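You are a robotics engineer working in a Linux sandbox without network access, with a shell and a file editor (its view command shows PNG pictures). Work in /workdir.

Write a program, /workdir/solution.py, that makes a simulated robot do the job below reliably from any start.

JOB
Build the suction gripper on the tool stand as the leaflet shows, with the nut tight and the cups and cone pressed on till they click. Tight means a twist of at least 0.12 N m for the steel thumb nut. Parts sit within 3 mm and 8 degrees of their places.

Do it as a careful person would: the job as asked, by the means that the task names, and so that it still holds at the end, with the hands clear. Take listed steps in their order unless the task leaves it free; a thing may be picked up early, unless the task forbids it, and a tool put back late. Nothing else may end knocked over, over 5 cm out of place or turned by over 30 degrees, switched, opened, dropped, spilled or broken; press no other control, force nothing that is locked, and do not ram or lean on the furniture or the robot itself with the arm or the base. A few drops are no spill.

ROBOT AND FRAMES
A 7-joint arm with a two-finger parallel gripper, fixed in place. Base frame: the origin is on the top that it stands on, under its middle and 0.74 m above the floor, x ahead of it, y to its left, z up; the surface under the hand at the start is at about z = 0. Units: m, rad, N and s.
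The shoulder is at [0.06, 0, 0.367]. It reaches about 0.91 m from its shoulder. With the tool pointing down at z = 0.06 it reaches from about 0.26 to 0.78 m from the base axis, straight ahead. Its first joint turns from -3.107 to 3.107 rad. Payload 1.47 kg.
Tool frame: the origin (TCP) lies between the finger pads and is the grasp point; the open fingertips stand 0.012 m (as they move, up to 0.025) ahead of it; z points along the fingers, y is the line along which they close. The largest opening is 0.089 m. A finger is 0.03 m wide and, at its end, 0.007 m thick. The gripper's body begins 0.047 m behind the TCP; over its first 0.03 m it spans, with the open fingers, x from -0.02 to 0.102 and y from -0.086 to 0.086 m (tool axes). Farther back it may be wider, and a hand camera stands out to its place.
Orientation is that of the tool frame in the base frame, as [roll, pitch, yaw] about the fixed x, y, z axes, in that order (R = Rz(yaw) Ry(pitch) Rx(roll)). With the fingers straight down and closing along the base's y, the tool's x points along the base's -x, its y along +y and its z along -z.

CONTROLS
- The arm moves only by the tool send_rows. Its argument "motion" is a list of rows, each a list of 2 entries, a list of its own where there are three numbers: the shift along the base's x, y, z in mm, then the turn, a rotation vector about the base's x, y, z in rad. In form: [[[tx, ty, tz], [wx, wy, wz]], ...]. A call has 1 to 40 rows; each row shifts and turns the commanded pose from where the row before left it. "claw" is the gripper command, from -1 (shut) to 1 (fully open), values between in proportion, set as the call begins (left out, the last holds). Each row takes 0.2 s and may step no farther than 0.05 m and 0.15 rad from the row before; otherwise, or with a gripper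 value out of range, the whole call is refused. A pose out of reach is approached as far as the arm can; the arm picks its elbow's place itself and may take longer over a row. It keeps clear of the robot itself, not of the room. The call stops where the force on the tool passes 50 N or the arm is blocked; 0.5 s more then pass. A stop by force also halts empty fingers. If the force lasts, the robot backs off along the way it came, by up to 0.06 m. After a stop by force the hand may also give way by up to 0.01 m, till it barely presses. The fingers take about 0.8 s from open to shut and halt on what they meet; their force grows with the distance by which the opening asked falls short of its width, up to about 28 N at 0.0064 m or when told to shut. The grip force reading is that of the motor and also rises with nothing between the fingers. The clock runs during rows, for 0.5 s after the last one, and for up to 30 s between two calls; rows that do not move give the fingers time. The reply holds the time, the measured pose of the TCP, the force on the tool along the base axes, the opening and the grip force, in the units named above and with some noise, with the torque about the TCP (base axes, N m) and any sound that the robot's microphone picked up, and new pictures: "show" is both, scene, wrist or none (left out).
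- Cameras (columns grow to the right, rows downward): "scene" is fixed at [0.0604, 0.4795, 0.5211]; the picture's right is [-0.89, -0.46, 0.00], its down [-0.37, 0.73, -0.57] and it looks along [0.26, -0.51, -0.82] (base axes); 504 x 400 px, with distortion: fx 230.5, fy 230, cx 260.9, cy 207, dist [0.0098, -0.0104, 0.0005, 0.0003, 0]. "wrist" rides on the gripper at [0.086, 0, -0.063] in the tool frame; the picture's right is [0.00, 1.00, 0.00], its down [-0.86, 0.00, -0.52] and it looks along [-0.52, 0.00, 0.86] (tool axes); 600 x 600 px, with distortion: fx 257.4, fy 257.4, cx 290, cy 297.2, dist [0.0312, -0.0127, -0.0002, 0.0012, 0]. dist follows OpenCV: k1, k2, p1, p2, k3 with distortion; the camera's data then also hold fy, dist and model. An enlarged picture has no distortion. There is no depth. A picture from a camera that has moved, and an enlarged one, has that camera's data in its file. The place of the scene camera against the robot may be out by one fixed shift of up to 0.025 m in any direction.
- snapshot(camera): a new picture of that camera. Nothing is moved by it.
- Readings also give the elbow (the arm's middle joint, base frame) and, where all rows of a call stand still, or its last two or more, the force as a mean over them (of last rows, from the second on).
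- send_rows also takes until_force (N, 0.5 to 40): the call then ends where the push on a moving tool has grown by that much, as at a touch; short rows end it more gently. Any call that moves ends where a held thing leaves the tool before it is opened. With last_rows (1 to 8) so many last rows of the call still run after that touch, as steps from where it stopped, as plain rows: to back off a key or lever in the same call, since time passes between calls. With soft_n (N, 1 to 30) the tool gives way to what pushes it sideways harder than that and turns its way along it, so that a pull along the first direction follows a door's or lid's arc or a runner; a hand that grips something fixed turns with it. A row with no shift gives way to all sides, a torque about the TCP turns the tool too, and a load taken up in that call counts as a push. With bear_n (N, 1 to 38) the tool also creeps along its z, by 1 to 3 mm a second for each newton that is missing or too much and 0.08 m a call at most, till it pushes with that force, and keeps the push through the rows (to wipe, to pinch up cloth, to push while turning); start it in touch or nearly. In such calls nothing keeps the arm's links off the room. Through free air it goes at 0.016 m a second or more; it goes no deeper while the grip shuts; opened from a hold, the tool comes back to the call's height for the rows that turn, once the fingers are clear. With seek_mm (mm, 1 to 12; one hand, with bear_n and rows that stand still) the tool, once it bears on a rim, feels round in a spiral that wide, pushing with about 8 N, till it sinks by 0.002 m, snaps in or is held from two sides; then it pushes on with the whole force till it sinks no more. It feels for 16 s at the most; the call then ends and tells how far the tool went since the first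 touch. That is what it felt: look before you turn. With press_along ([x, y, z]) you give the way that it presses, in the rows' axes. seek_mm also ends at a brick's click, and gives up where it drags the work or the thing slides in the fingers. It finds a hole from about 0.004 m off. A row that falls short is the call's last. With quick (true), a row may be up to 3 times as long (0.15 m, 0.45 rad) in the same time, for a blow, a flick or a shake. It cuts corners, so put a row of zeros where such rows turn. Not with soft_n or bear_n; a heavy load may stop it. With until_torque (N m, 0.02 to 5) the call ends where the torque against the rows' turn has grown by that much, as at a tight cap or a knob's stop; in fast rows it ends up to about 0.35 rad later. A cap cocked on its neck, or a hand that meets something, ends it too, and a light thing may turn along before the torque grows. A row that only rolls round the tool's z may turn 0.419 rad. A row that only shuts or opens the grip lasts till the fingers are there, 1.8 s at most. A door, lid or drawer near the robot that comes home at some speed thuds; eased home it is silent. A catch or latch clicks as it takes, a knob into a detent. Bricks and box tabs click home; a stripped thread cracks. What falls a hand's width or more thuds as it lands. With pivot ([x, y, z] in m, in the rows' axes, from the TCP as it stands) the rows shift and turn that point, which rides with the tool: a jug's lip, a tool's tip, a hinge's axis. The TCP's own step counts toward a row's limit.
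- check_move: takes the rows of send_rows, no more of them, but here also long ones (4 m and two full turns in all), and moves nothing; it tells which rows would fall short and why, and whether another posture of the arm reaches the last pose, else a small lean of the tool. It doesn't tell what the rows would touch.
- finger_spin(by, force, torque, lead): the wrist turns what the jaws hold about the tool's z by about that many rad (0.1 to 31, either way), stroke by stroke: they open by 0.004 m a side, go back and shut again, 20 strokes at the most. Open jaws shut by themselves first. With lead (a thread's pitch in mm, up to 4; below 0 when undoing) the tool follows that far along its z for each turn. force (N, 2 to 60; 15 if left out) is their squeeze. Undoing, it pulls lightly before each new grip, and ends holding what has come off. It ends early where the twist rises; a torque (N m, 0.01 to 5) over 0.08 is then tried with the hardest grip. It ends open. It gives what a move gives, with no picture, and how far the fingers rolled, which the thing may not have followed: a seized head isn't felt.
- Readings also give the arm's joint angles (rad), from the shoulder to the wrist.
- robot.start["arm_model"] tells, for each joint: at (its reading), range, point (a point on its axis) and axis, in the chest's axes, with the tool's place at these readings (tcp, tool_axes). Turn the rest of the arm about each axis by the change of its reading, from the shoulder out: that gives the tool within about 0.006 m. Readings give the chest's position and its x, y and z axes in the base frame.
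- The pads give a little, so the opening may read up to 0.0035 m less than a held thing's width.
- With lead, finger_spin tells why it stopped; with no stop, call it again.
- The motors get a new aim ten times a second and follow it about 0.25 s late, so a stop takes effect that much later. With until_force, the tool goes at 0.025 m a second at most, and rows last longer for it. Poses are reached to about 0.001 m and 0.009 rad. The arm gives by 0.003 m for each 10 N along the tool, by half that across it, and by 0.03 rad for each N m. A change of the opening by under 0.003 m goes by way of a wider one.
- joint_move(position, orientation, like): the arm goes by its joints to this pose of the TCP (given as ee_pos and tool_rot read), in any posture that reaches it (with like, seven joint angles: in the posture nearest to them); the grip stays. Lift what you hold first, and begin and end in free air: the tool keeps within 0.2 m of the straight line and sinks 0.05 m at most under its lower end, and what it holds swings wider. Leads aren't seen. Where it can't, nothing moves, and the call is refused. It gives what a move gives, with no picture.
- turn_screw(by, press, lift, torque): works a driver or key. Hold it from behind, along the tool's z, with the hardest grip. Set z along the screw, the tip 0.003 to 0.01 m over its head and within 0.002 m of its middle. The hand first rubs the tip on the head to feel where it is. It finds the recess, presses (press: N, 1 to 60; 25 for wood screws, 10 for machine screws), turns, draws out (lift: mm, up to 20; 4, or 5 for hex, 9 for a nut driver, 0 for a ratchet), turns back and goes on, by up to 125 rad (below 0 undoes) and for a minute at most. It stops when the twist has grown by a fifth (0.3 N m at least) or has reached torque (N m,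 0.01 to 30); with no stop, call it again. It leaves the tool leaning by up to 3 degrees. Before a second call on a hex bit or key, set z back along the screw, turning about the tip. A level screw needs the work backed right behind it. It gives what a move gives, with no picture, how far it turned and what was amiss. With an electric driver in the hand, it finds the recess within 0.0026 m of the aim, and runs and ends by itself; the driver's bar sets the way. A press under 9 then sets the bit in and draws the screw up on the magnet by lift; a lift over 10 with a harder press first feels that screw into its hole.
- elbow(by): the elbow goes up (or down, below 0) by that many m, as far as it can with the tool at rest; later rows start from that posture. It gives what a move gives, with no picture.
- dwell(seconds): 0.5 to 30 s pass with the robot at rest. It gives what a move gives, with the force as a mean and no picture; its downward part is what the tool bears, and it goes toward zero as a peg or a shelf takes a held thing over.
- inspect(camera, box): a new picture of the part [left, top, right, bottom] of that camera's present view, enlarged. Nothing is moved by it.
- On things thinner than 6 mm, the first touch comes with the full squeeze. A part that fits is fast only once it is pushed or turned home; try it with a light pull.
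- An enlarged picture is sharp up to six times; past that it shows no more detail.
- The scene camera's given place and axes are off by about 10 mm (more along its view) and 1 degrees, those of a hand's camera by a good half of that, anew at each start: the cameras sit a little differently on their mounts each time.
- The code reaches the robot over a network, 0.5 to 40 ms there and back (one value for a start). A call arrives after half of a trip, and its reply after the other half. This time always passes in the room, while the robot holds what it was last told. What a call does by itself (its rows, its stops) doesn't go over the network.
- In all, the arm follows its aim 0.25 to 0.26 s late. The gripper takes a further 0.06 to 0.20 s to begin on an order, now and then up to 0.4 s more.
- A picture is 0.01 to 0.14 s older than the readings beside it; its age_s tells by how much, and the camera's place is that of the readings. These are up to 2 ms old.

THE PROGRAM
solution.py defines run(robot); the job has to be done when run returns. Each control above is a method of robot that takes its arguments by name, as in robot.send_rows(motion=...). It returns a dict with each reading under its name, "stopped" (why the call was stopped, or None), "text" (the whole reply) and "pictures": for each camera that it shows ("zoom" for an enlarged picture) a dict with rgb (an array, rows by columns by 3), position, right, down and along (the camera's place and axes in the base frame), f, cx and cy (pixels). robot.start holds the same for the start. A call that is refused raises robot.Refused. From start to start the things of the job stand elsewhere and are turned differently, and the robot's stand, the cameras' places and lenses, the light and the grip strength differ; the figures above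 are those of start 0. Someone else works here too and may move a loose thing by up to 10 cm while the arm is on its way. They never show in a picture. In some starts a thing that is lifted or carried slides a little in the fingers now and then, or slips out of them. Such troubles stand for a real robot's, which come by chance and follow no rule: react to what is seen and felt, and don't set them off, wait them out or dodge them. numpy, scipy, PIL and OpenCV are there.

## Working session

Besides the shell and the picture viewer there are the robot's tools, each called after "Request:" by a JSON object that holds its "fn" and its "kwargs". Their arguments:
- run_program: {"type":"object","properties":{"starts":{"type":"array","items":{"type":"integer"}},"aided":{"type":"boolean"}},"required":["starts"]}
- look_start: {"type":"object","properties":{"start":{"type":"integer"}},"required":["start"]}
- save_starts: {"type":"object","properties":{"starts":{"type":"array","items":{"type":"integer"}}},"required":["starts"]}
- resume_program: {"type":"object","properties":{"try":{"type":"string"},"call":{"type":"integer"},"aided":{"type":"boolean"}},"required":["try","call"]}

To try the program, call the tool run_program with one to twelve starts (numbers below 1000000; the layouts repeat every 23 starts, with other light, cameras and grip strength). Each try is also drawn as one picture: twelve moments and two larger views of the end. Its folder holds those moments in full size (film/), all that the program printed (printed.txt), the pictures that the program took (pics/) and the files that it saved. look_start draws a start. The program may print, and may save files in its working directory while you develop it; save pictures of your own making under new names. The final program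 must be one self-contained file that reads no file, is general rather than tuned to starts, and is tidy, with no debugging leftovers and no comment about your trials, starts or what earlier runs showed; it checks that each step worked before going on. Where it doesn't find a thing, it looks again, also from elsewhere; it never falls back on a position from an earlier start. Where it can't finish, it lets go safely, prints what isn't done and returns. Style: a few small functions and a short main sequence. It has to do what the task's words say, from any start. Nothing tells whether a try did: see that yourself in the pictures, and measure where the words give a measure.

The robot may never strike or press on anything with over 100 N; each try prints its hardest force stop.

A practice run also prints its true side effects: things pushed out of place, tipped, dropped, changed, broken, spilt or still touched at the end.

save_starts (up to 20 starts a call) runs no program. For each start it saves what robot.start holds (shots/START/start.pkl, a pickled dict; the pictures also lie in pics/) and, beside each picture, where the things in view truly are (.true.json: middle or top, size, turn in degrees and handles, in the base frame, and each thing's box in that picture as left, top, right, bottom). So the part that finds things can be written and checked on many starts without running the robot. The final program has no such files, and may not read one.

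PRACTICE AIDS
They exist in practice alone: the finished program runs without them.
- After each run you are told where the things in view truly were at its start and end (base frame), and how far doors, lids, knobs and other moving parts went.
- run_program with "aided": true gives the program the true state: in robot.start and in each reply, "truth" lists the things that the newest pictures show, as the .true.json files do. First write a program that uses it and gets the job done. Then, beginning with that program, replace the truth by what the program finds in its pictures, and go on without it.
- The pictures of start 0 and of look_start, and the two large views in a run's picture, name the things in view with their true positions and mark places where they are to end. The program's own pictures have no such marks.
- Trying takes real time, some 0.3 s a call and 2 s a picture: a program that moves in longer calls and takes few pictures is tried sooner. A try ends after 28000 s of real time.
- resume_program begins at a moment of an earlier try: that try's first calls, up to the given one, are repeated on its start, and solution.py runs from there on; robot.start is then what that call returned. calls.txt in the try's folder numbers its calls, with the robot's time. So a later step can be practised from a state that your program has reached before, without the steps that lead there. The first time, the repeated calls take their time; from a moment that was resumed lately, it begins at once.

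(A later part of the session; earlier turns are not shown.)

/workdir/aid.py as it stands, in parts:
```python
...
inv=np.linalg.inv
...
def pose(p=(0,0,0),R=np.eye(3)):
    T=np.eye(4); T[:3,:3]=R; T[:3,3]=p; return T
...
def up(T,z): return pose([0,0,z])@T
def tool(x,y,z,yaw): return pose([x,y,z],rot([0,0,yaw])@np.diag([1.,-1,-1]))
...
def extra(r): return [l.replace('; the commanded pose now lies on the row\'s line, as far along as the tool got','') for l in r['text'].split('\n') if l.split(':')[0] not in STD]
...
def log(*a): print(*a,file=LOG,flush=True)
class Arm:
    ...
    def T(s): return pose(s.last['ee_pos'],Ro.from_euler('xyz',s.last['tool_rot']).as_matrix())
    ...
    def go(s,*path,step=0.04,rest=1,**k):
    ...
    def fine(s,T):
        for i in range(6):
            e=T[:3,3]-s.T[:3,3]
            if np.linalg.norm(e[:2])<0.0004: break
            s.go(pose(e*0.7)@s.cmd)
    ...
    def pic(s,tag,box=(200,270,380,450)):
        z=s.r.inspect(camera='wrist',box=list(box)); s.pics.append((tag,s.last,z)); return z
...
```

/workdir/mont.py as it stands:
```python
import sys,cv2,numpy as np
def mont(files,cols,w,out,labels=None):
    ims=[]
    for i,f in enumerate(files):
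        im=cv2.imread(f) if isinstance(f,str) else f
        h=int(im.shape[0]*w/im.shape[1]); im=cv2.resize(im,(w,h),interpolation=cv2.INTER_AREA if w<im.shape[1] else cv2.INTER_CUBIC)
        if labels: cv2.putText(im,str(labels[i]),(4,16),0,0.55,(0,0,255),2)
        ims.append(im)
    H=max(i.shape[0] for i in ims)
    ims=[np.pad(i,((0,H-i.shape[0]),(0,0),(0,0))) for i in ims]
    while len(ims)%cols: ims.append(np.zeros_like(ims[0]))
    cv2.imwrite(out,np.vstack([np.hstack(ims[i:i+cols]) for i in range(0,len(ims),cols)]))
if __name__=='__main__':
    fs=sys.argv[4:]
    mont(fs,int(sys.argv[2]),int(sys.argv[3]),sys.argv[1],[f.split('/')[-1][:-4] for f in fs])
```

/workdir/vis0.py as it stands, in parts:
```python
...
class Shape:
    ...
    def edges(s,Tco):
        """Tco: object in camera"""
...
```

```bash
cd /workdir && cut -c1-300 $(ls -d runs/* | tail -1)/log.txt
```

```text
[(' cross', [0.359, -0.012, 0.081], 46.0, 0, [0.056, 0.106]), ('sleeve', [0.415, 0.043, 0.121], -43.0, 0, [0.108, 0.134])]
107.1 cmd 106.4 [0.4154, 0.0427, 0.1432] [-0.02, -0.06, 0.0] ['mean force: [-0.17, -0.09, -0.5]']
105.8 cmd 104.4 [0.4152, 0.0425, 0.1419] [0.02, 0.0, 0.0] ['mean force: [-0.02, -0.13, -0.34]']
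104.1 cmd 102.4 [0.4156, 0.0438, 0.1402] [0.02, -0.02, -0.01] ['mean force: [-0.21, -0.2, 0.88]']
100.8 cmd 100.4 [0.4154, 0.0437, 0.1369] [0.01, 0.02, -0.02] ['mean force: [0.24, 0.19, -0.17]']
99.3 cmd 98.4 [0.4151, 0.0427, 0.1354] [0.04, -0.04, -0.03] ['mean force: [0.93, 0.56, 0.27]']
97.5 cmd 96.4 [0.4146, 0.0427, 0.1336] [-0.01, -0.05, 0.01] ['mean force: [0.6, 0.52, 0.34]']
[(' cross', [0.359, -0.012, 0.081], 44.0, 0, [0.056, 0.106]), ('sleeve', [0.415, 0.043, 0.111], -43.0, 0, [0.098, 0.124])]
91.6 cmd 90.4 [0.4151, 0.0437, 0.1277] [-0.04, 0.0, 0.0] ['mean force: [-0.03, -0.41, -0.34]']
85.7 cmd 84.4 [0.4154, 0.0434, 0.1218] [-0.04, 0.01, 0.0] ['mean force: [-0.39, -0.49, 0.17]']
79.1 cmd 78.4 [0.416, 0.0435, 0.1152] [-0.02, 0.03, 0.01] ['mean force: [-0.5, -0.36, 0.04]']
72.9 cmd 72.4 [0.4152, 0.0435, 0.109] [0.0, -0.02, 0.01] ['mean force: [0.15, -0.11, -0.13]']
[('filter sleeve', [0.416, 0.043, 0.079], -41.0, 0, [0.066, 0.092])]
grip 375.8 [0.0814, 0.3355, 0.0367] [0.0, -0.8, 0.4] [-0.01, 0.01, 0.03] 0.0268 27.5 ['mean force: [-0.13, -0.21, 0.31]']
lift 377.4 [0.0822, 0.3338, 0.1921] [-0.5, 1.1, 0.1] [0.03, -0.02, 0.02] 0.0268 28.2 []
[(' cross', [0.359, -0.012, 0.081], 44.0, 0, [0.056, 0.106]), ('on cup', [0.415, 0.044, 0.123], 162.0, 1, [0.108, 0.138])]
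107.2 cmd 106.2 [0.4158, 0.0448, 0.1439] [-0.01, -0.02, 0.0] ['mean force: [-0.13, 0.24, -0.48]']
106.1 cmd 105.2 [0.4157, 0.0437, 0.1428] [0.0, 0.02, 0.01] ['mean force: [-0.17, 0.02, 0.17]']
104.9 cmd 104.2 [0.4156, 0.0436, 0.1416] [0.02, -0.02, 0.04] ['mean force: [0.19, 0.21, 0.03]']
105.0 cmd 103.2 [0.4147, 0.0437, 0.1417] [-0.05, -0.03, 0.0] ['mean force: [0.22, -0.08, 0.03]']
104.4 cmd 102.2 [0.4148, 0.0437, 0.1411] [0.02, -0.04, 0.0] ['mean force: [0.39, 0.06, 1.08]']
103.9 cmd 101.2 [0.415, 0.0438, 0.1406] [0.01, -0.01, 0.03] ['mean force: [0.91, 0.59, 1.61]']
103.4 cmd 100.2 [0.4152, 0.044, 0.1401] [0.0, -0.02, 0.01] ['mean force: [0.55, 0.49, 1.56]']
102.5 cmd 99.2 [0.4146, 0.0441, 0.1392] [0.03, -0.06, -0.01] ['mean force: [1.77, 1.76, 2.37]']
100.8 cmd 98.2 [0.4141, 0.0442, 0.1375] [0.01, -0.09, -0.01] ['mean force: [1.81, 1.42, 2.91]']
99.6 cmd 97.2 [0.4146, 0.0439, 0.1363] [0.04, -0.09, 0.01] ['mean force: [1.5, 1.5, 2.61]']
[(' cross', [0.36, -0.012, 0.083], 46.0, 4, [0.051, 0.114]), ('on cup', [0.415, 0.044, 0.114], 162.0, 4, [0.099, 0.13])]
98.7 cmd 96.2 [0.4142, 0.0432, 0.1354] [0.06, -0.1, 0.0] ['mean force: [1.87, 1.38, 2.96]']
97.5 cmd 95.2 [0.4147, 0.0437, 0.1342] [0.06, -0.04, 0.01] ['mean force: [1.16, 1.39, 2.79]']
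96.7 cmd 94.2 [0.4144, 0.0442, 0.1334] [0.08, -0.06, 0.0] ['mean force: [1.84, 1.18, 2.62]']
95.2 cmd 93.2 [0.4142, 0.0431, 0.1319] [-0.01, -0.02, 0.02] ['mean force: [0.45, 0.45, 1.65]']
94.7 cmd 92.2 [0.4143, 0.0432, 0.1314] [0.02, 0.02, 0.0] ['mean force: [-0.03, 0.15, 2.18]']
94.0 cmd 91.2 [0.4146, 0.0434, 0.1307] [0.0, 0.01, 0.02] ['mean force: [0.82, 0.86, 2.4]']
93.3 cmd 90.2 [0.4154, 0.0429, 0.13] [0.05, -0.04, 0.01] ['mean force: [0.91, 2.11, 3.76]']
92.4 cmd 89.2 [0.4152, 0.0442, 0.1291] [0.02, -0.04, -0.02] ['mean force: [1.65, 0.78, 3.59]']
92.2 cmd 88.2 [0.4154, 0.044, 0.1289] [0.01, -0.03, 0.01] ['mean force: [1.54, 1.89, 4.12]']
91.0 cmd 87.2 [0.4159, 0.0443, 0.1277] [0.01, -0.04, -0.01] ['mean force: [1.33, 1.3, 4.03]']
90.4 cmd 86.2 [0.4166, 0.0447, 0.1271] [0.0, -0.03, 0.03] ['mean force: [2.23, 2.08, 5.19]']
90.1 cmd 85.2 [0.4167, 0.0448, 0.1268] [0.01, -0.04, -0.01] ['mean force: [2.25, 2.25, 5.2]']
[(' cross', [0.361, -0.01, 0.083], 45.0, 7, [0.047, 0.12]), ('on cup', [0.418, 0.046, 0.105], 162.0, 9, [0.088, 0.122])]
[('suction cup', [0.414, 0.043, 0.109], 163.0, 0, [0.095, 0.124])]
grip 426.0 [0.6348, -0.2897, 0.0295] [-0.7, 0.5, 0.0] [-0.01, 0.05, -0.01] 0.0158 27.7 ['mean force: [0.04, 0.0, -0.02]']
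lift 427.7 [0.6355, -0.2896, 0.194] [-0.7, -0.1, 1.1] [0.0, 0.07, 0.0] 0.0158 27.7 []
105.3 cmd 105.0 [0.3599, -0.0127, 0.1348] [-0.01, 0.02, -0.01] ['mean force: [0.13, 0.02, -0.43]']
104.2 cmd 104.0 [0.3589, -0.0126, 0.1337] [-0.01, -0.03, -0.02] ['mean force: [0.04, 0.25, -0.16]']
103.4 cmd 103.0 [0.3587, -0.0133, 0.1329] [0.05, -0.03, -0.02] ['mean force: [-0.15, 0.78, 0.41]']
102.2 cmd 102.0 [0.3588, -0.0122, 0.1317] [0.01, 0.02, -0.02] ['mean force: [-0.07, 0.04, 0.09]']
101.1 cmd 101.0 [0.3587, -0.0124, 0.1306] [0.01, -0.01, 0.02] ['mean force: [-0.37, 0.1, 0.04]']
100.1 cmd 100.0 [0.3588, -0.0132, 0.1296] [0.04, -0.02, 0.0] ['mean force: [0.17, 0.54, -0.34]']
99.1 cmd 99.0 [0.3587, -0.013, 0.1286] [0.02, 0.0, -0.02] ['mean force: [0.04, 0.67, -0.12]']
99.1 cmd 98.0 [0.3587, -0.013, 0.1286] [0.03, -0.05, 0.0] ['mean force: [0.15, 0.44, -0.04]']
97.4 cmd 97.0 [0.3589, -0.0129, 0.1269] [-0.01, -0.02, 0.01] ['mean force: [0.11, 0.18, -0.1]']
97.4 cmd 96.0 [0.3589, -0.0129, 0.1269] [0.0, -0.03, 0.0] ['mean force: [-0.03, 0.35, -0.2]']
95.7 cmd 95.0 [0.3587, -0.0131, 0.1252] [0.02, 0.0, 0.0] ['mean force: [0.3, -0.03, -0.22]']
95.3 cmd 94.0 [0.3588, -0.0131, 0.1248] [-0.01, 0.0, 0.01] ['mean force: [-0.1, 0.1, 1.62]']
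94.4 cmd 93.0 [0.3588, -0.0126, 0.1239] [0.08, 0.0, 0.01] ['mean force: [-0.24, 2.06, 3.52]', 'heard: snap']
94.4 cmd 92.0 [0.3589, -0.0127, 0.1239] [0.09, 0.04, -0.02] ['mean force: [-1.27, 2.83, 6.28]']
94.4 cmd 91.0 [0.359, -0.0128, 0.1239] [0.1, 0.09, -0.05] ['mean force: [-2.51, 3.15, 8.86]']
94.3 cmd 90.0 [0.3591, -0.0126, 0.1238] [0.07, 0.14, 0.03] ['mean force: [-4.01, 0.81, 11.81]']
94.4 cmd 89.0 [0.359, -0.0127, 0.1239] [0.1, 0.1, 0.01] ['mean force: [-3.45, 2.4, 13.96]']
94.4 cmd 88.0 [0.3596, -0.0132, 0.1239] [0.07, 0.14, 0.05] ['mean force: [-5.61, 2.8, 17.43]']
94.2 cmd 87.0 [0.3599, -0.013, 0.1237] [0.01, 0.17, -0.02] ['mean force: [-6.7, 0.86, 20.01]']
94.1 cmd 86.0 [0.3598, -0.0129, 0.1236] [0.04, 0.1, 0.03] ['mean force: [-6.24, 0.32, 19.69]']
93.0 cmd 85.0 [0.3598, -0.0127, 0.1225] [0.0, 0.11, 0.08] ['mean force: [-6.25, 0.03, 20.85]']
92.4 cmd 84.0 [0.3601, -0.0126, 0.1219] [0.05, 0.11, 0.01] ['mean force: [-5.84, 1.94, 20.83]']
91.4 cmd 83.0 [0.36, -0.0127, 0.1209] [0.08, 0.15, -0.01] ['mean force: [-5.4, 2.65, 20.96]']
[(' cross', [0.359, -0.013, 0.081], 45.0, 0, [0.056, 0.106]), ('g cone', [0.359, -0.013, 0.108], -138.0, 0, [0.094, 0.122])]
[('centring cone', [0.359, -0.013, 0.108], -138.0, 0, [0.095, 0.122])]
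```

```bash
cd /workdir && python3 -c "
import pickle
from mont import mont
o=pickle.load(open('runs/012_start3/pics.pkl','rb'))
for n,r,z in o:
    print(n,[(t['name'][-5:],t['centre'],t['tilt'],t['foot_top_z']) for t in z['truth'] if t['centre'][2]>0.04 and t['name'][-3:] in('ter','nut','cup','eve')])
mont([z['pictures']['zoom']['rgb'][::-1,::-1,::-1].copy() for n,r,z in o],5,320,'view/a.png',[n for n,r,z in o])
"
```

```text
sleeve [('apter', [0.359, -0.012, 0.07], 0, [0.034, 0.105]), ('leeve', [0.415, 0.043, 0.121], 0, [0.108, 0.134]), ('b nut', [0.359, -0.012, 0.086], 0, [0.079, 0.093])]
sleeve [('apter', [0.359, -0.012, 0.07], 0, [0.034, 0.105]), ('leeve', [0.415, 0.043, 0.111], 0, [0.098, 0.124]), ('b nut', [0.359, -0.012, 0.086], 0, [0.079, 0.093])]
sleeve after [('apter', [0.359, -0.012, 0.07], 0, [0.034, 0.105]), ('leeve', [0.416, 0.043, 0.079], 0, [0.066, 0.092]), ('b nut', [0.359, -0.012, 0.086], 0, [0.079, 0.093])]
cup [('apter', [0.359, -0.012, 0.07], 0, [0.034, 0.105]), ('leeve', [0.416, 0.043, 0.079], 0, [0.066, 0.092]), ('b nut', [0.359, -0.012, 0.086], 0, [0.079, 0.093]), ('n cup', [0.415, 0.044, 0.123], 1, [0.108, 0.138])]
cup [('apter', [0.359, -0.013, 0.07], 0, [0.034, 0.105]), ('leeve', [0.415, 0.045, 0.075], 4, [0.062, 0.089]), ('b nut', [0.359, -0.013, 0.086], 0, [0.079, 0.093]), ('n cup', [0.415, 0.044, 0.114], 4, [0.099, 0.13])]
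cup [('apter', [0.36, -0.011, 0.07], 3, [0.034, 0.107]), ('leeve', [0.417, 0.046, 0.071], 7, [0.057, 0.085]), ('b nut', [0.36, -0.011, 0.087], 3, [0.079, 0.095]), ('n cup', [0.418, 0.046, 0.105], 9, [0.088, 0.122])]
cup after [('apter', [0.359, -0.013, 0.07], 0, [0.034, 0.105]), ('leeve', [0.414, 0.043, 0.079], 0, [0.066, 0.092]), ('b nut', [0.359, -0.013, 0.086], 0, [0.079, 0.093]), ('n cup', [0.414, 0.043, 0.109], 0, [0.095, 0.124])]
cone [('apter', [0.359, -0.013, 0.07], 0, [0.034, 0.105]), ('leeve', [0.415, 0.043, 0.079], 0, [0.066, 0.092]), ('b nut', [0.359, -0.013, 0.086], 0, [0.079, 0.093]), ('n cup', [0.415, 0.043, 0.109], 0, [0.095, 0.124])]
cone after [('apter', [0.359, -0.013, 0.07], 0, [0.034, 0.105]), ('leeve', [0.414, 0.043, 0.079], 0, [0.066, 0.092]), ('b nut', [0.359, -0.013, 0.086], 0, [0.079, 0.093]), ('n cup', [0.414, 0.043, 0.109], 0, [0.095, 0.124])]
```

View /workdir/view/a.png

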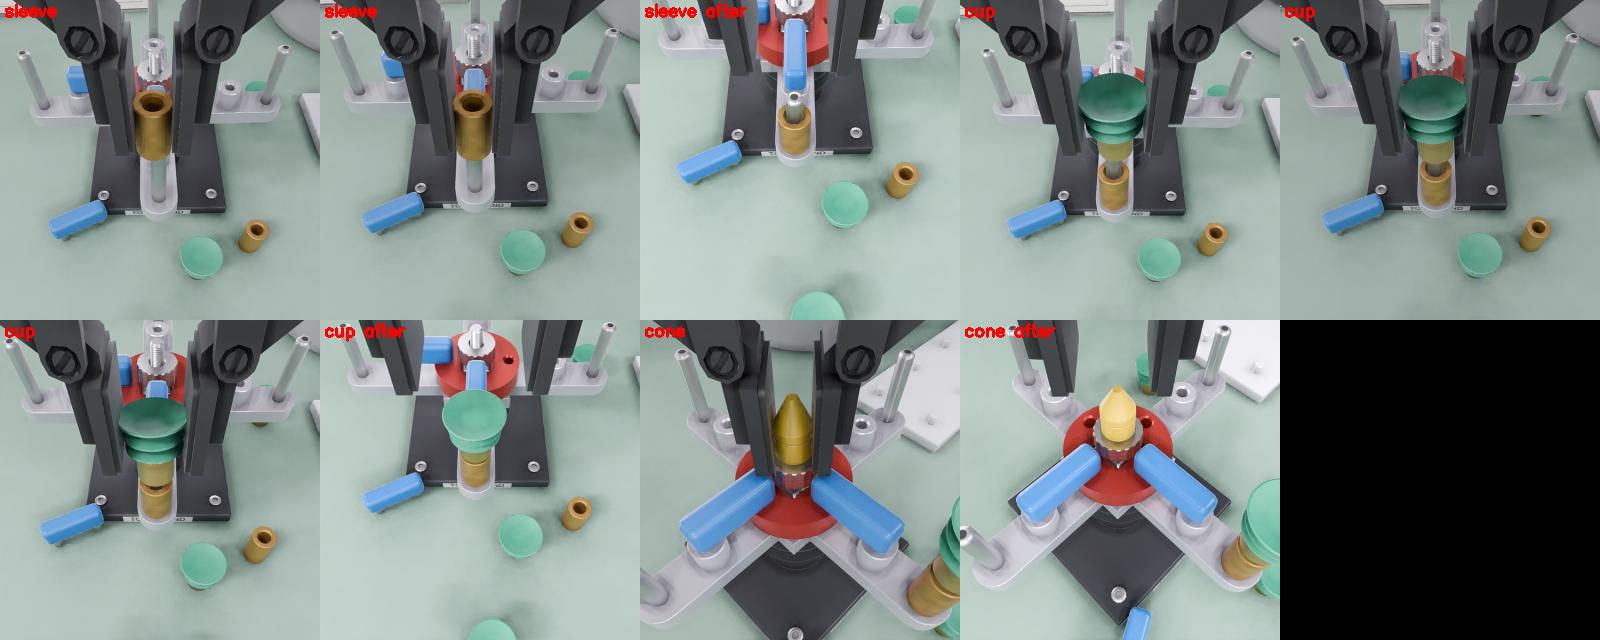

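```bash
cd /workdir && tail -2 runs/012_start3/calls.txt && (cat aid.py; cat <<'E'
def st(a,n):
    p=a.pic(n,(150,200,430,480)); log([(t['name'][-6:],t['centre'],t['yaw'],t['tilt'],t['foot_top_z']) for t in p['truth'] if t['centre'][2]>0.04 and (n in t['name'] or 'cross' in t['name'] or 'adap' in t['name'])])
def creep(a,z,end,step,fmax):
    for i in range(40):
        a.go(pose(step)@a.cmd,rest=2); r=a.last; log('%.1f cmd %.1f'%((a.T[2,3]-z)*1000,(a.cmd[2,3]-z)*1000),r['ee_pos'],r['wrist_torque'],extra(r))
        if r['wrist_force'][2]>fmax or a.cmd[2,3]-z<end or 'heard' in r['text']: break
def run(robot):
    a=Arm(robot); q=np.pi/2; rad=np.radians; S=np.array([0.3591,-0.0127])
    d=lambda k,r:S+r*np.array([np.cos(SY+k*q),np.sin(SY+k*q)])
    z=0.0245; G=tool(*d(0,0.079),z+0.127,SY); a.go(up(G,0.04),G,claw=-1); a.fine(G); st(a,'cup')
    creep(a,z,0.106,[0,0,-0.001],9); st(a,'cup'); a.go(up(G,0.002),step=0.003); st(a,'cup')
    log(list(a.last.keys()))
    pickle.dump(a.pics,open('pics.pkl','wb'))
E
) > solution.py
```

```text
226 464.4 s send_rows
227 464.4 s inspect
```

Request:
{"fn": "resume_program", "kwargs": {"try": "runs/012_start3", "call": 226, "aided": true}}

```text
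start 3: the program ran to its end; ended at 479 s after 15 calls; force stops 0; side effects: none; picture: runs/013_start3/film.png
truly, at the start (base frame, m): wrist adapter middle [0.573, -0.138, 0.036], turned 162.0 degrees; gripper cross middle [0.408, -0.214, 0.025], turned 36.0 degrees; vacuum manifold middle [0.675, -0.093, 0.007], turned -79.0 degrees; filter sleeve middle [0.338, 0.295, 0.013], turned -43.0 degrees; air bridge middle [0.448, -0.006, 0.014], turned 162.0 degrees; filter sleeve middle [0.197, 0.219, 0.013], turned 102.0 degrees; air bridge middle [0.52, 0.04, 0.014], turned 30.0 degrees; filter sleeve middle [0.367, 0.094, 0.013], turned 45.0 degrees; air bridge middle [0.308, 0.322, 0.014], turned 74.0 degrees; filter sleeve middle [0.178, 0.329, 0.013], turned 52.0 degrees; air bridge middle [0.404, 0.242, 0.014], turned -43.0 degrees; steel thumb nut middle [0.567, 0.011, 0.007], turned 8.0 degrees; centring cone middle [0.635, -0.29, 0.014], turned -137.0 degrees; suction cup middle [0.25, 0.014, 0.015], turned 118.0 degrees; suction cup middle [0.081, 0.335, 0.015], turned -154.0 degrees; suction cup middle [0.468, 0.11, 0.015], turned 57.0 degrees
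truly, at the end (base frame, m): wrist adapter middle [0.359, -0.013, 0.07], turned 135.0 degrees; gripper cross middle [0.359, -0.013, 0.081], turned 46.0 degrees; vacuum manifold middle [0.359, -0.013, 0.073], turned -44.0 degrees; filter sleeve middle [0.414, 0.044, 0.079], turned -43.0 degrees; air bridge middle [0.448, -0.006, 0.014], turned 162.0 degrees; filter sleeve middle [0.197, 0.219, 0.013], turned 102.0 degrees; air bridge middle [0.384, 0.013, 0.082], turned 46.0 degrees; filter sleeve middle [0.367, 0.094, 0.013], turned 45.0 degrees; air bridge middle [0.308, 0.322, 0.014], turned 74.0 degrees; filter sleeve middle [0.178, 0.329, 0.013], turned 52.0 degrees; air bridge middle [0.384, -0.038, 0.082], turned -44.0 degrees; steel thumb nut middle [0.359, -0.013, 0.086], turned -58.0 degrees; centring cone middle [0.359, -0.013, 0.108], turned -138.0 degrees; suction cup middle [0.25, 0.014, 0.015], turned 118.0 degrees; suction cup middle [0.414, 0.044, 0.108], turned 163.0 degrees; suction cup middle [0.468, 0.11, 0.015], turned 57.0 degrees
```

```bash
cd /workdir && cut -c1-400 $(ls -d runs/* | tail -1)/log.txt
```

```text
[('dapter', [0.359, -0.013, 0.07], 135.0, 0, [0.034, 0.105]), (' cross', [0.358, -0.013, 0.081], 45.0, 0, [0.056, 0.106]), ('on cup', [0.414, 0.043, 0.109], 163.0, 0, [0.095, 0.124])]
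128.0 cmd 125.4 [0.4142, 0.0432, 0.1525] [-0.04, -0.01, 0.01] ['mean force: [-0.2, 0.11, 0.2]']
126.8 cmd 124.4 [0.4143, 0.0442, 0.1513] [0.02, -0.02, -0.02] ['mean force: [0.19, 0.1, 0.05]']
125.8 cmd 123.4 [0.4144, 0.0441, 0.1503] [0.0, -0.03, 0.0] ['mean force: [-0.28, 0.21, -0.03]']
124.9 cmd 122.4 [0.4142, 0.0442, 0.1494] [-0.03, 0.01, -0.03] ['mean force: [0.01, 0.27, -0.21]']
125.0 cmd 121.4 [0.4142, 0.0442, 0.1495] [0.0, -0.01, -0.02] ['mean force: [-0.18, -0.02, 0.53]']
123.6 cmd 120.4 [0.4143, 0.0442, 0.1481] [0.01, -0.01, 0.01] ['mean force: [-0.02, 0.27, 0.19]']
122.7 cmd 119.4 [0.4149, 0.0442, 0.1472] [0.02, 0.01, 0.02] ['mean force: [0.22, 0.17, 1.22]']
121.3 cmd 118.4 [0.414, 0.0446, 0.1458] [-0.01, -0.04, 0.01] ['mean force: [1.28, 0.87, 2.06]']
120.8 cmd 117.4 [0.4137, 0.0448, 0.1453] [-0.01, -0.07, 0.01] ['mean force: [1.07, 0.63, 2.18]', 'heard: snap']
[('dapter', [0.359, -0.013, 0.07], 135.0, 0, [0.034, 0.105]), (' cross', [0.359, -0.012, 0.082], 45.0, 2, [0.053, 0.11]), ('on cup', [0.415, 0.044, 0.106], 163.0, 0, [0.092, 0.121])]
[('dapter', [0.359, -0.013, 0.07], 135.0, 0, [0.034, 0.105]), (' cross', [0.359, -0.013, 0.081], 46.0, 0, [0.056, 0.106]), ('on cup', [0.414, 0.044, 0.108], 163.0, 0, [0.094, 0.123])]
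['stopped', 'text', 'clock', 'ee_pos', 'tool_rot', 'wrist_force', 'wrist_torque', 'grip_width', 'finger_force', 'joint angles', 'elbow', "joints allow a turn about the tool's z of", 'chest position', 'chest axes', 'truth', 'pictures']
```

```bash
cd /workdir && cat > t4.py <<'E'
import pickle,numpy as np,cv2,glob
from mont import mont
def chroma(rgb):
    l=np.log(cv2.GaussianBlur(rgb.astype(np.float32),(0,0),1.2)+8); return l[...,0]-l[...,1],l[...,2]-l[...,1],l[...,1]
def mat(rgb):
    a,b,g=chroma(rgb); m=(a+b<-.08)&(a+b>-.3)&(abs(a-b)<.2); return np.round([np.median(a[m]),np.median(b[m]),a[m].std(),m.mean()],2),int(np.exp(np.median(g[m])))
ims=[]
for s in (1,5,14):
    o=pickle.load(open(f'runs/008_start{s}/survey.pkl','rb'))
    P=[p for r in o for k,p in r['pictures'].items() if k!='scene']
    print(s,[(list(map(float,mat(p['rgb'])[0][:2])),mat(p['rgb'])[1]) for p in P[:9]])
    if s==5:
      for p in P[1:2]+P[7:10]:
        a,b,g=chroma(p['rgb']); ims+=[p['rgb'][...,::-1].copy()]
      for p in P[1:2]+P[7:10]:
        a,b,g=chroma(p['rgb']); ims+=[cv2.applyColorMap(np.clip(-(a+b)*700+70,0,255).astype(np.uint8),cv2.COLORMAP_TURBO)]
print({k:v for k,v in P[1].items() if k!='rgb'})
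print([list(map(float,mat(cv2.imread(f'shots/{s}/pics/000_wrist.png')[...,::-1])[0][[0,1,3]])) for s in range(40)])
mont(ims,4,400,'view/a.png')
E
python3 t4.py
```

```text
1 [([-0.08, -0.04], 169), ([-0.08, -0.04], 176), ([-0.08, -0.04], 166), ([-0.08, -0.04], 172), ([-0.08, -0.04], 159), ([-0.08, -0.05], 165), ([-0.08, -0.04], 161), ([-0.08, -0.04], 164), ([-0.08, -0.04], 174)]
5 [([-0.11, -0.05], 151), ([-0.11, -0.05], 130), ([-0.1, -0.05], 147), ([-0.09, -0.04], 157), ([-0.11, -0.05], 138), ([-0.11, -0.05], 140), ([-0.11, -0.05], 136), ([-0.11, -0.05], 135), ([-0.1, -0.05], 137)]
14 [([-0.06, -0.05], 168), ([-0.06, -0.05], 152), ([-0.06, -0.05], 155), ([-0.05, -0.05], 157), ([-0.06, -0.06], 162), ([-0.06, -0.06], 167), ([-0.06, -0.05], 161), ([-0.06, -0.05], 169), ([-0.06, -0.05], 152)]
{'position': array([ 0.4428, -0.1752,  0.6891]), 'right': array([-0.4197, -0.9077, -0.0039]), 'down': array([-0.8916,  0.4114,  0.1896]), 'along': array([-0.1705,  0.083 , -0.9819]), 'f': 257.4, 'cx': 290.0, 'cy': 297.2, 'fy': 257.4, 'dist': array([ 0.0312, -0.0127, -0.0002,  0.0012,  0.    ]), 'model': 'radial', 'age_s': 0.035}
[[-0.13, -0.04, 0.42], [-0.08, -0.04, 0.4], [-0.1, -0.05, 0.38], [-0.11, -0.04, 0.39], [-0.12, -0.0, 0.36], [-0.11, -0.05, 0.36], [-0.07, -0.07, 0.34], [-0.06, -0.06, 0.28], [-0.13, -0.05, 0.33], [-0.12, -0.04, 0.34], [-0.05, -0.1, 0.41], [-0.17, -0.04, 0.3], [-0.09, -0.05, 0.25], [-0.09, -0.04, 0.37], [-0.06, -0.05, 0.25], [-0.07, -0.04, 0.24], [-0.1, -0.06, 0.21], [-0.07, -0.04, 0.26], [-0.15, -0.05, 0.31], [-0.06, -0.06, 0.36], [-0.12, -0.03, 0.38], [-0.09, -0.07, 0.38], [-0.12, -0.05, 0.34], [-0.11, -0.05, 0.25], [-0.05, -0.06, 0.26], [-0.07, -0.07, 0.27], [-0.06, -0.07, 0.27], [-0.07, -0.03, 0.33], [-0.08, -0.05, 0.33], [-0.09, -0.07, 0.41], [-0.08, -0.05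, 0.32], [-0.1, -0.04, 0.26], [-0.12, -0.02, 0.35], [-0.11, -0.07, 0.23], [-0.1, -0.04, 0.21], [-0.06, -0.09, 0.25], [-0.06, -0.11, 0.36], [-0.08, -0.06, 0.39], [-0.13, -0.04, 0.35], [-0.07, -0.09, 0.41]]
```

View /workdir/view/a.png

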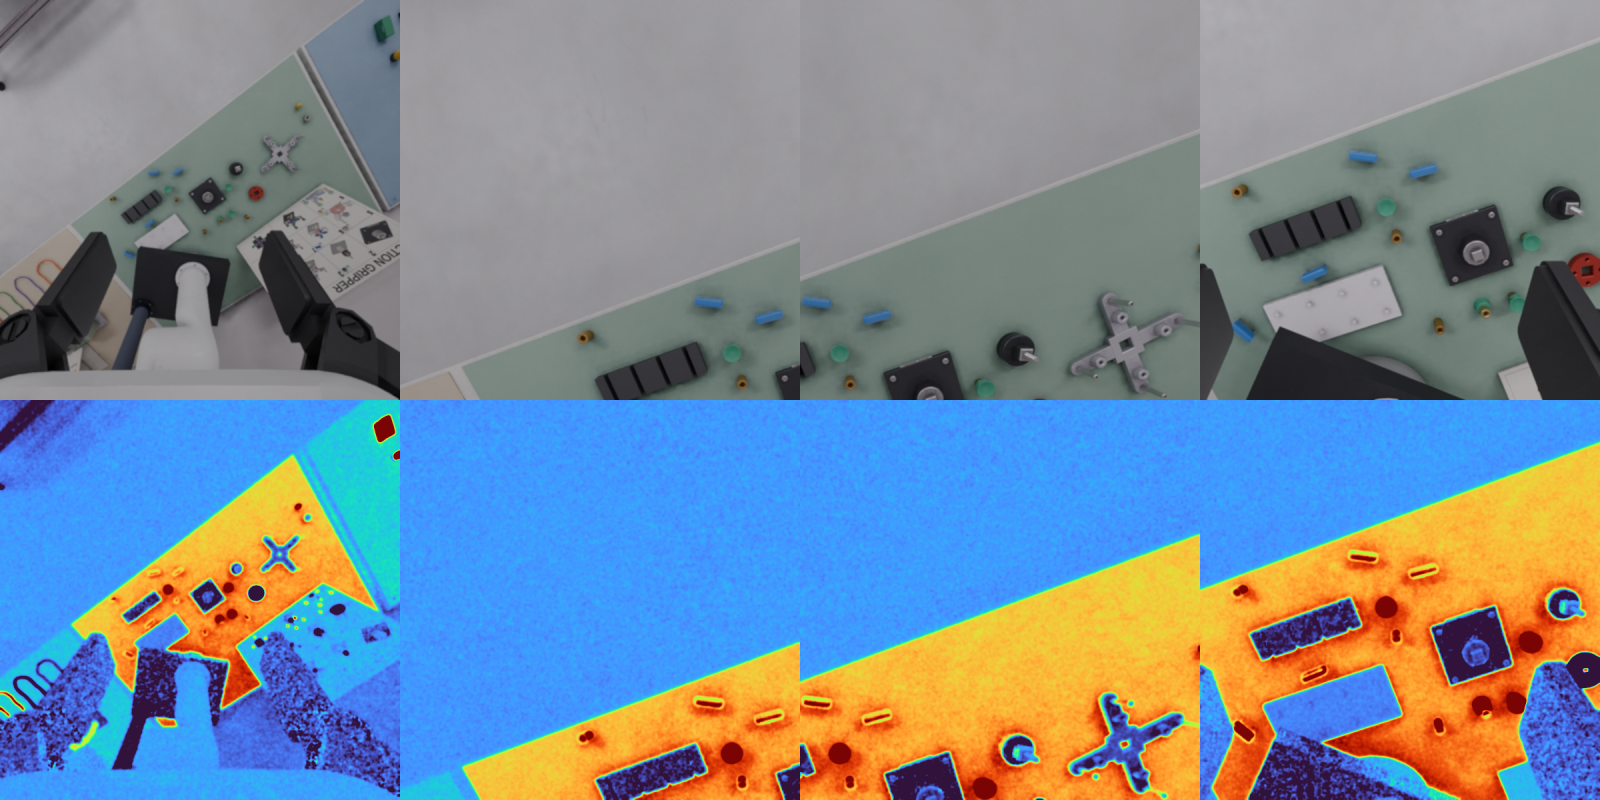

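```bash
cd /workdir && cat > t5.py <<'E'
import pickle,numpy as np,cv2,glob,json
from mont import mont
# colour differences per kind, relative to the mat
col={'cup':(0,160,0),'bridge':(255,0,0),'sleeve':(0,90,160),'cone':(0,220,220),'manifold':(0,0,255),'nut':(120,120,120),'adapter':(0,0,0),'board':(255,0,255),'rest':(60,60,60)}
im=np.full((900,900,3),255,np.uint8); L={}
for s in range(40):
    st=pickle.load(open(f'shots/{s}/start.pkl','rb')); p=st['pictures']['wrist']; t=json.load(open(f'shots/{s}/pics/000_wrist.true.json'))
    if s==0: print(str(t)[:500])
    f=cv2.GaussianBlur(p['rgb'].astype(np.float32),(0,0),1); u=f[...,0]-f[...,1]; v=f[...,2]-f[...,1]
    m=(u+v<-12)&(u+v>-40)&(abs(u-v)<30); mu,mv,g=np.median(u[m]),np.median(v[m]),np.median(f[...,1][m]); L.setdefault('mat',[]).append((mu,mv,g))
    for o in (t['things'] if isinstance(t,dict) else t):
        k=o['name'].split()[-1]; b=[x for kk,x in o.items() if 'box' in kk][0]
        if k not in col: continue
        x,y=int((b[0]+b[2])/2),int((b[1]+b[3])/2)
        if not(5<x<595 and 5<y<360): continue
        for dx,dy in((0,0),(3,0),(-3,0),(0,3),(0,-3)):
            cv2.circle(im,(int(400+4*(u[y+dy,x+dx]-mu)),int(350-4*(v[y+dy,x+dx]-mv))),1,col[k],-1); L.setdefault(k,[]).append((u[y+dy,x+dx]-mu,v[y+dy,x+dx]-mv,f[y+dy,x+dx,1]/g))
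for i in range(-100,130,20): cv2.line(im,(400+4*i,0),(400+4*i,900),(220,220,220) if i else 0); cv2.line(im,(0,350+4*i),(900,350+4*i),(220,220,220) if i else 0)
cv2.imwrite('view/a.png',im)
for k in L: print(k,np.percentile(L[k],[5,50,95],axis=0).T.round(2).tolist())
E
python3 t5.py
```

```text
{'time_s': 0.0, 'things': [{'name': 'wrist adapter', 'centre': [0.475, 0.331, 0.036], 'size': [0.05, 0.05, 0.071], 'yaw': 120.0, 'tilt': 0, 'foot_top_z': [0.0, 0.071], 'box': [333, 296, 368, 339]}, {'name': 'gripper cross', 'centre': [0.561, 0.177, 0.025], 'size': [0.18, 0.18, 0.05], 'yaw': -84.0, 'tilt': 0, 'foot_top_z': [0.0, 0.05], 'box': [206, 308, 308, 402]}, {'name': 'vacuum manifold', 'centre': [0.667, 0.335, 0.007], 'size': [0.056, 0.056, 0.013], 'yaw': -11.0, 'tilt': 0, 'foot_top_z': [0Traceback (most recent call last):
  File "/workdir/t5.py", line 12, in <module>
    k=o['name'].split()[-1]; b=[x for kk,x in o.items() if 'box' in kk][0]
                               ~~~~~~~~~~~~~~~~~~~~~~~~~~~~~~~~~~~~~~~~^^^
IndexError: list index out of range
```

View /workdir/view/a.png

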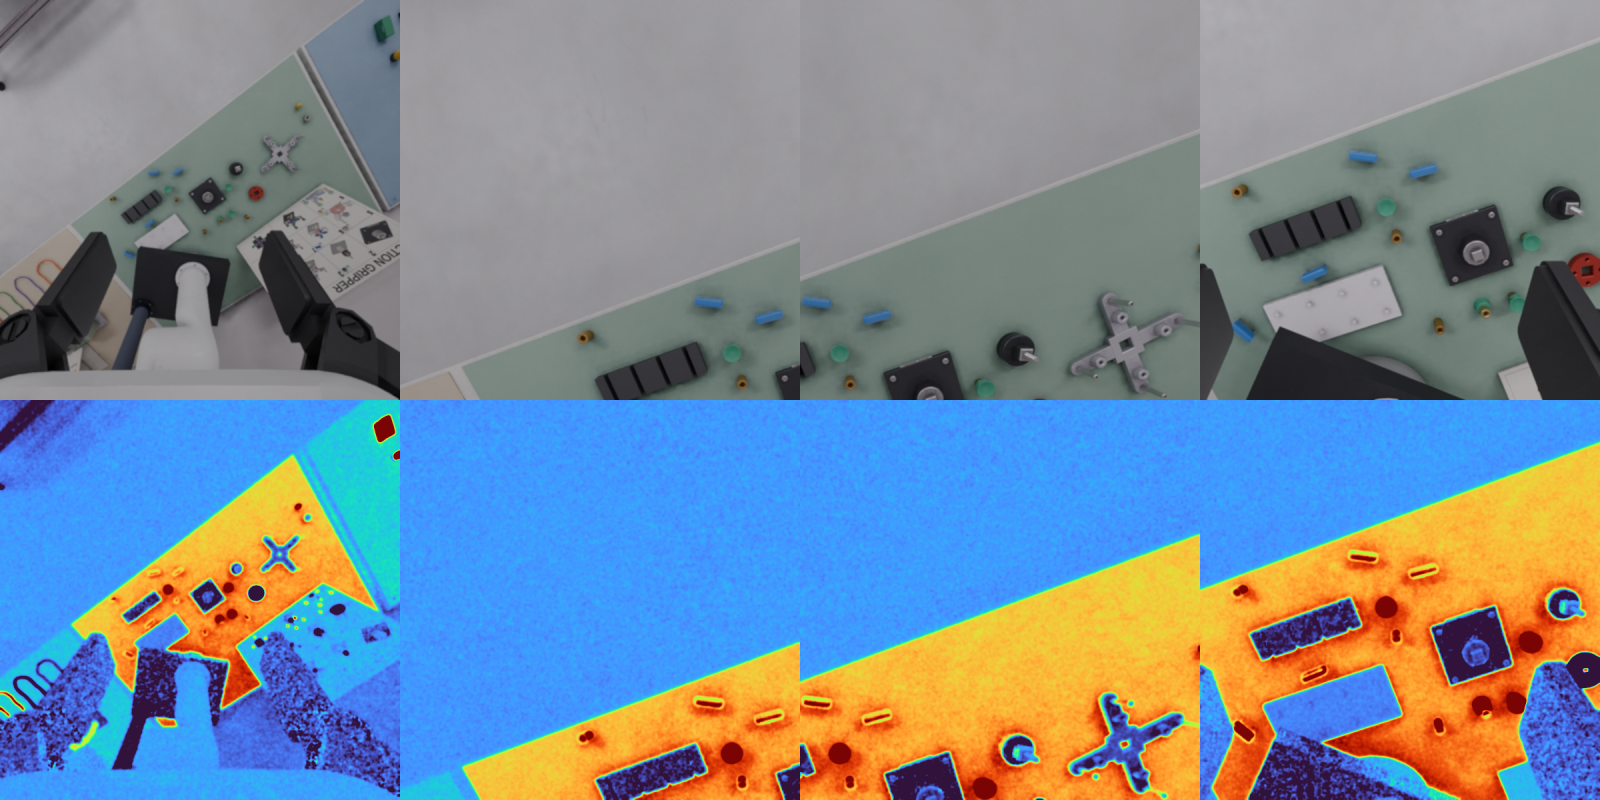

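```bash
cd /workdir && sed -i "s/b=\[x for kk,x in o.items() if 'box' in kk\]\[0\]/b=o.get('box',[0]*4)/; s/if s==0: print.*/pass/" t5.py && python3 t5.py
```

```text
mat [[-19.82, -13.06, -7.84], [-13.05, -7.73, -4.42], [133.0, 147.67, 165.87]]
adapter [[7.95, 13.09, 18.86], [5.61, 8.35, 11.95], [0.15, 0.27, 0.8]]
bridge [[-47.42, -36.25, -19.83], [41.49, 57.24, 66.54], [0.58, 0.85, 0.99]]
sleeve [[25.85, 38.14, 48.69], [-41.15, -28.74, -7.97], [0.14, 0.52, 0.76]]
nut [[11.97, 16.55, 19.55], [6.04, 9.25, 11.35], [0.37, 0.8, 1.33]]
cup [[-55.24, -47.55, -36.23], [-15.86, -13.32, -9.92], [0.7, 0.92, 1.05]]
manifold [[10.6, 36.02, 82.49], [1.36, 4.54, 9.09], [0.07, 0.22, 0.43]]
cone [[28.12, 39.76, 43.99], [-77.93, -65.28, -44.64], [0.6, 0.85, 1.07]]
rest [[11.99, 12.39, 13.17], [12.34, 12.57, 12.94], [0.47, 0.47, 0.47]]
```

View /workdir/view/a.png

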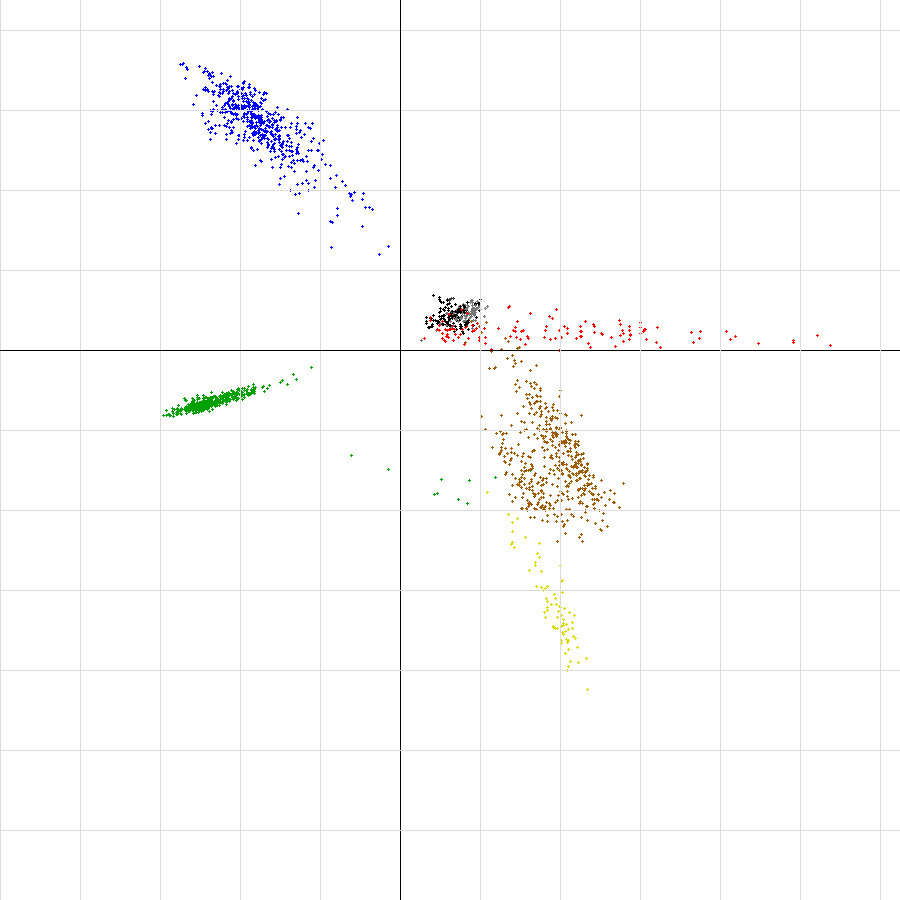

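```bash
mkdir -p /workdir/src && cd /workdir && cat > src/1_shapes.py <<'E'
"""Builds the suction gripper on the tool stand, in the order of the leaflet.

Things are found by fitting their outlines to pictures of the hand camera. Each part is first brought
upright and within easy reach, then picked, lined up with its seat in one picture and fitted by feel.
"""
import itertools
from dataclasses import dataclass

import cv2
import numpy as np
from numpy.linalg import inv, norm
from scipy.spatial import ConvexHull, cKDTree
from scipy.spatial.transform import Rotation

MM = 0.001
X, Y, Z = np.eye(3)


class Trouble(Exception):
    """A step did not work out."""


# ---------------------------------------------------------------- poses

def pose(place=(0, 0, 0), turn=(0, 0, 0)):
    T = np.eye(4)
    T[:3, :3], T[:3, 3] = cv2.Rodrigues(np.array(turn, float))[0], place
    return T


def turned(axis, angle):
    return pose(turn=axis * angle)


def placed(T, place):
    return pose(place - T[:3, 3]) @ T


def raised(T, height):
    return pose(Z * height) @ T


def apply(T, points):
    return points @ T[:3, :3].T + T[:3, 3]


def turn_between(A, B):
    return Rotation.from_matrix(B[:3, :3] @ A[:3, :3].T).as_rotvec()


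def swing(a, b):
    """The shortest turn that takes the unit vector a to b, as a rotation vector."""
    axis = np.cross(a, b)
    return axis / (norm(axis) + 1e-12) * np.arctan2(norm(axis), a @ b)


def wrap(angle, period=2 * np.pi):
    return (angle + period / 2) % period - period / 2


def grid(centre, radius, step):
    """Points on the table in a disc."""
    line = np.arange(-(radius // step), radius // step + 1) * step
    points = np.stack(np.meshgrid(line, line, [0.0]), -1).reshape(-1, 3)
    return points[norm(points, axis=1) <= radius] + [centre[0], centre[1], 0]


# ---------------------------------------------------------------- shapes (given in mm)

def lathe(*profile, x=0, y=0):
    """Circles (radius, height) about an upright axis."""
    a = np.linspace(0, 2 * np.pi, 32, endpoint=False)
    return np.vstack([np.c_[x + r * np.cos(a), y + r * np.sin(a), z + 0 * a] for r, z in profile]) * MM


def block(*profile, x=0, y=0):
    """Rectangles (half length, half width, height) about an upright axis."""
    signs = (1, 1), (-1, 1), (-1, -1), (1, -1)
    return np.array([(x + i * a, y + j * b, z) for a, b, z in profile for i, j in signs]) * MM


def rounded(a, b, low, high, radius):
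    """A block with rounded edges."""
    ways = np.array([w for w in itertools.product((-1, 0, 1), repeat=3) if any(w)])
    core = block((a - radius, b - radius, low + radius), (a - radius, b - radius, high - radius))
    points = (core[:, None] + ways / norm(ways, axis=1)[:, None] * radius * MM).reshape(-1, 3)
    return points[ConvexHull(points).vertices]


def around(count, colour, points):
    return [(colour, apply(turned(Z, 2 * np.pi * k / count), points)) for k in range(count)]


class Shape:
    """Convex solids of given colours and the rims of holes in them.

    folds: the symmetry about z (0: round). rests: the angles about x, in degrees, at which it can lie.
    """

    def __init__(self, *pieces, folds=0, rests=(0,)):
        self.pieces, self.folds, self.rests = pieces, folds, rests
        self.colour = pieces[0][0]
        self.corners = np.vstack([points for _, points in pieces])
        self.middle = (self.corners.min(0) + self.corners.max(0)) / 2
        self.radius = norm(self.corners - self.middle, axis=1).max()
        hulls = {k: ConvexHull(points) for k, (colour, points) in enumerate(pieces) if colour != "rim"}
        self.faces = {k: np.unique(hull.equations.round(6), axis=0) for k, hull in hulls.items()}
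        self.skin = np.vstack([self.cover(hull, max(2.5 * MM, self.radius / 25)) for hull in hulls.values()])

    @staticmethod
    def cover(hull, spacing):
        """Points all over a solid's surface."""
        points = [hull.points]
        for a, b, c in hull.points[hull.simplices]:
            n = int(max(norm(b - a), norm(c - a), norm(c - b)) / spacing) + 1
            i, j = np.tril_indices(n + 1)
            points.append(a + np.outer(i / n, b - a) + np.outer(j / n, c - b))
        points = np.vstack(points)
        return points[np.unique((points / spacing).round(), axis=0, return_index=True)[1]]

    def holds(self, points, depth):
        """Which points lie deeper than that inside."""
        return np.any([(points @ F[:, :3].T + F[:, 3]).max(1) < -depth for F in self.faces.values()], axis=0)

    def outline(self, T, count):
        """Visible edges of the shape at T in a camera's frame: points, tangents and the colours inside them."""
        starts, steps, owner = [], [], []
        for k, (colour, points) in enumerate(self.pieces):
            if colour != "rim":
                C = apply(T, points)
                points = points[cv2.convexHull(np.float32(C[:, :2] / C[:, 2:] / MM), returnPoints=False).ravel()]
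            starts.append(points)
            steps.append(np.roll(points, -1, 0) - points)
            owner += [k] * len(points)
        starts, steps = np.vstack(starts), np.vstack(steps)
        lengths = norm(steps, axis=1)
        at = (np.arange(count) + 0.5) / count * lengths.sum()
        edge = np.searchsorted(lengths.cumsum(), at)
        tangents, owner = steps[edge] / lengths[edge, None], np.array(owner)[edge]
        points = starts[edge] + steps[edge] - tangents * (lengths.cumsum()[edge] - at)[:, None]
        colours = np.array([colour for colour, _ in self.pieces])[owner]
        eye, seen = inv(T)[:3, 3], np.ones(count, bool)
        slack = np.where(colours == "rim", 0.2 * MM, -0.1 * MM)[:, None]
        for k, F in self.faces.items():
            near, far = points @ F[:, :3].T + F[:, 3] + slack, F[:, :3] @ eye + F[:, 3]
            cut = near / (near - far + 1e-12)
            enters, leaves = np.where(near > far, cut, 0).max(1).clip(0), np.where(near < far, cut, 1).min(1)
            seen &= (enters >= leaves) | (owner == k)
        return points[seen], tangents[seen], colours[seen]

    def resting(self, angle, yaw):
        """The pose in which it lies on the table with its middle over the origin."""
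        T = turned(Z, yaw) @ turned(X, np.radians(angle))
        x, y, _ = apply(T, self.middle)
        return pose([-x, -y, -apply(T, self.corners)[:, 2].min()]) @ T


ARM = np.vstack([lathe((11, 0), (11, 10), x=x) for x in (-79, 79)])
SHAPES = {
    "leaflet": Shape(("light", np.vstack([block((3, 210, 0)), block((3, 210, 280), x=112)])), folds=1),
    "board": Shape(("light", block((107, 48, 0), (107, 48, 10))),
                   *[("light", lathe((4, 10), (3, 18), x=x, y=y)) for x in (-88, -29, 29, 88) for y in (-27, 27)],
                   folds=2),
    "rest": Shape(("dark", block((86, 25, 0), (86, 25, 6))),
                  *[("dark", block((a, 25, 6), (a, 25, 17), x=x))
                    for a, x in ((8.7, -77.3), (18, -43.5), (18, 0), (18, 43.5), (8.7, 77.3))], folds=2),
    "stand": Shape(("dark", rounded(55, 55, 0, 10, 1.2)), ("steel", lathe((20, 10), (20, 33), (19, 34))),
                   ("steel", block((8, 8, 34), (8, 8, 43.5), (6.5, 6.5, 45))),
                   *around(4, "steel", lathe((4.4, 10), (4.4, 12.5), (3.9, 13), x=43, y=43)), folds=4),
    "cross": Shape(("light", block((22, 22, 0), (22, 22, 10))), *around(4, "light", ARM)[:2],
                   *around(4, "steel", lathe((8, 10), (8, 22.5), x=51)),
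                   *around(4, "steel", lathe((4, 10), (4, 48.5), (2.5, 50), x=79)),
                   *around(4, "rim", lathe((3.15, 22), x=51)), ("rim", block((9.2, 9.2, 9))), folds=4),
    "adapter": Shape(("dark", lathe((25, 0), (25, 20.9), (23.9, 22))),
                     ("steel", block((9, 9, 22), (9, 9, 42.5), (7.5, 7.5, 44))),
                     ("steel", lathe((4, 44), (4, 69.5), (2.5, 71))), folds=4, rests=(0, 90, 113)),
    "manifold": Shape(("red", lathe((28, 0), (28, 13))), ("rim", block((10.25, 10.25, 13))),
                      ("rim", block((10.25, 10.25, 0))), *around(4, "rim", lathe((4.15, 13), x=21)),
                      folds=4, rests=(0, 180)),
    "bridge": Shape(("blue", rounded(21, 6, 11, 26.6, 2.7)),
                    *around(2, "steel", lathe((2, 0), (3, 1), (3, 11), x=15)), folds=2, rests=(0, 90, 180)),
    "cup": Shape(("green", lathe((8, 24.9), (13.7, 28.3), (13.7, 29.3))),
                 ("green", lathe((8, 19.9), (12.5, 21.9), (12.5, 22.9), (8, 24.9))),
                 ("green", lathe((8, 13), (12, 15.9), (12, 16.9), (8, 18.9))),
                 ("brass", lathe((8, 0), (8, 13))), ("rim", lathe((5, 0))), rests=(0, 77, 180)),
    "sleeve": Shape(("brass", lathe((8, 0), (8, 25.5))), ("rim", lathe((4.1, 24.5))), ("rim", lathe((4.1, 1))),
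                    rests=(0, 90)),
    "cone": Shape(("brass", lathe((8, 0), (8, 14.7), (1.9, 27))), rests=(0, 90)),
    "nut": Shape(("steel", lathe((12, 3.5), (12, 13.5), (11.5, 14))), ("steel", lathe((7.8, 0), (7.8, 3.5))),
                 ("rim", lathe((5.15, 14))), ("rim", lathe((5.15, 0))), rests=(0, 90, 180)),
}


@dataclass(eq=False)
class Thing:
    kind: str
    T: np.ndarray
    score: float = 0.0

    @property
    def shape(self):
        return SHAPES[self.kind]

    @property
    def middle(self):
        return apply(self.T, self.shape.middle)

    @property
    def skin(self):
        return apply(self.T, self.shape.skin)

    @property
    def lean(self):
        return norm(swing(Z, self.T[:3, 2])) if self.T[2, 2] > -0.9999 else np.pi


E
cat > t6.py <<'E'
import pickle,numpy as np,cv2
from mont import mont
o=pickle.load(open('runs/007_start3/parts.pkl','rb'))
print([(n.split()[-1],el) for n,el,r,z in o])
S={}
for n,el,r,z in o: S.setdefault(n,[]).append(z['pictures']['zoom']['rgb'][::-1,::-1,::-1].copy())
mont([v[1] for v in S.values()],5,320,'view/a.png')
E
python3 t6.py
```

```text
[('stand', 45), ('stand', 55), ('stand', 30), ('adapter', 88), ('adapter', 45), ('adapter', 55), ('adapter', 20), ('adapter', 30), ('cross', 88), ('cross', 45), ('cross', 55), ('cross', 30), ('manifold', 88), ('manifold', 55), ('manifold', 20), ('manifold', 30), ('cone', 88), ('cone', 55), ('cone', 20), ('cone', 30), ('nut', 88), ('nut', 45), ('nut', 55), ('nut', 20), ('nut', 30), ('bridge', 88), ('bridge', 45), ('bridge', 55), ('bridge', 20), ('bridge', 30), ('sleeve', 45), ('sleeve', 55), ('sleeve', 30), ('cup', 88), ('cup', 45), ('cup', 55), ('cup', 30)]
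```

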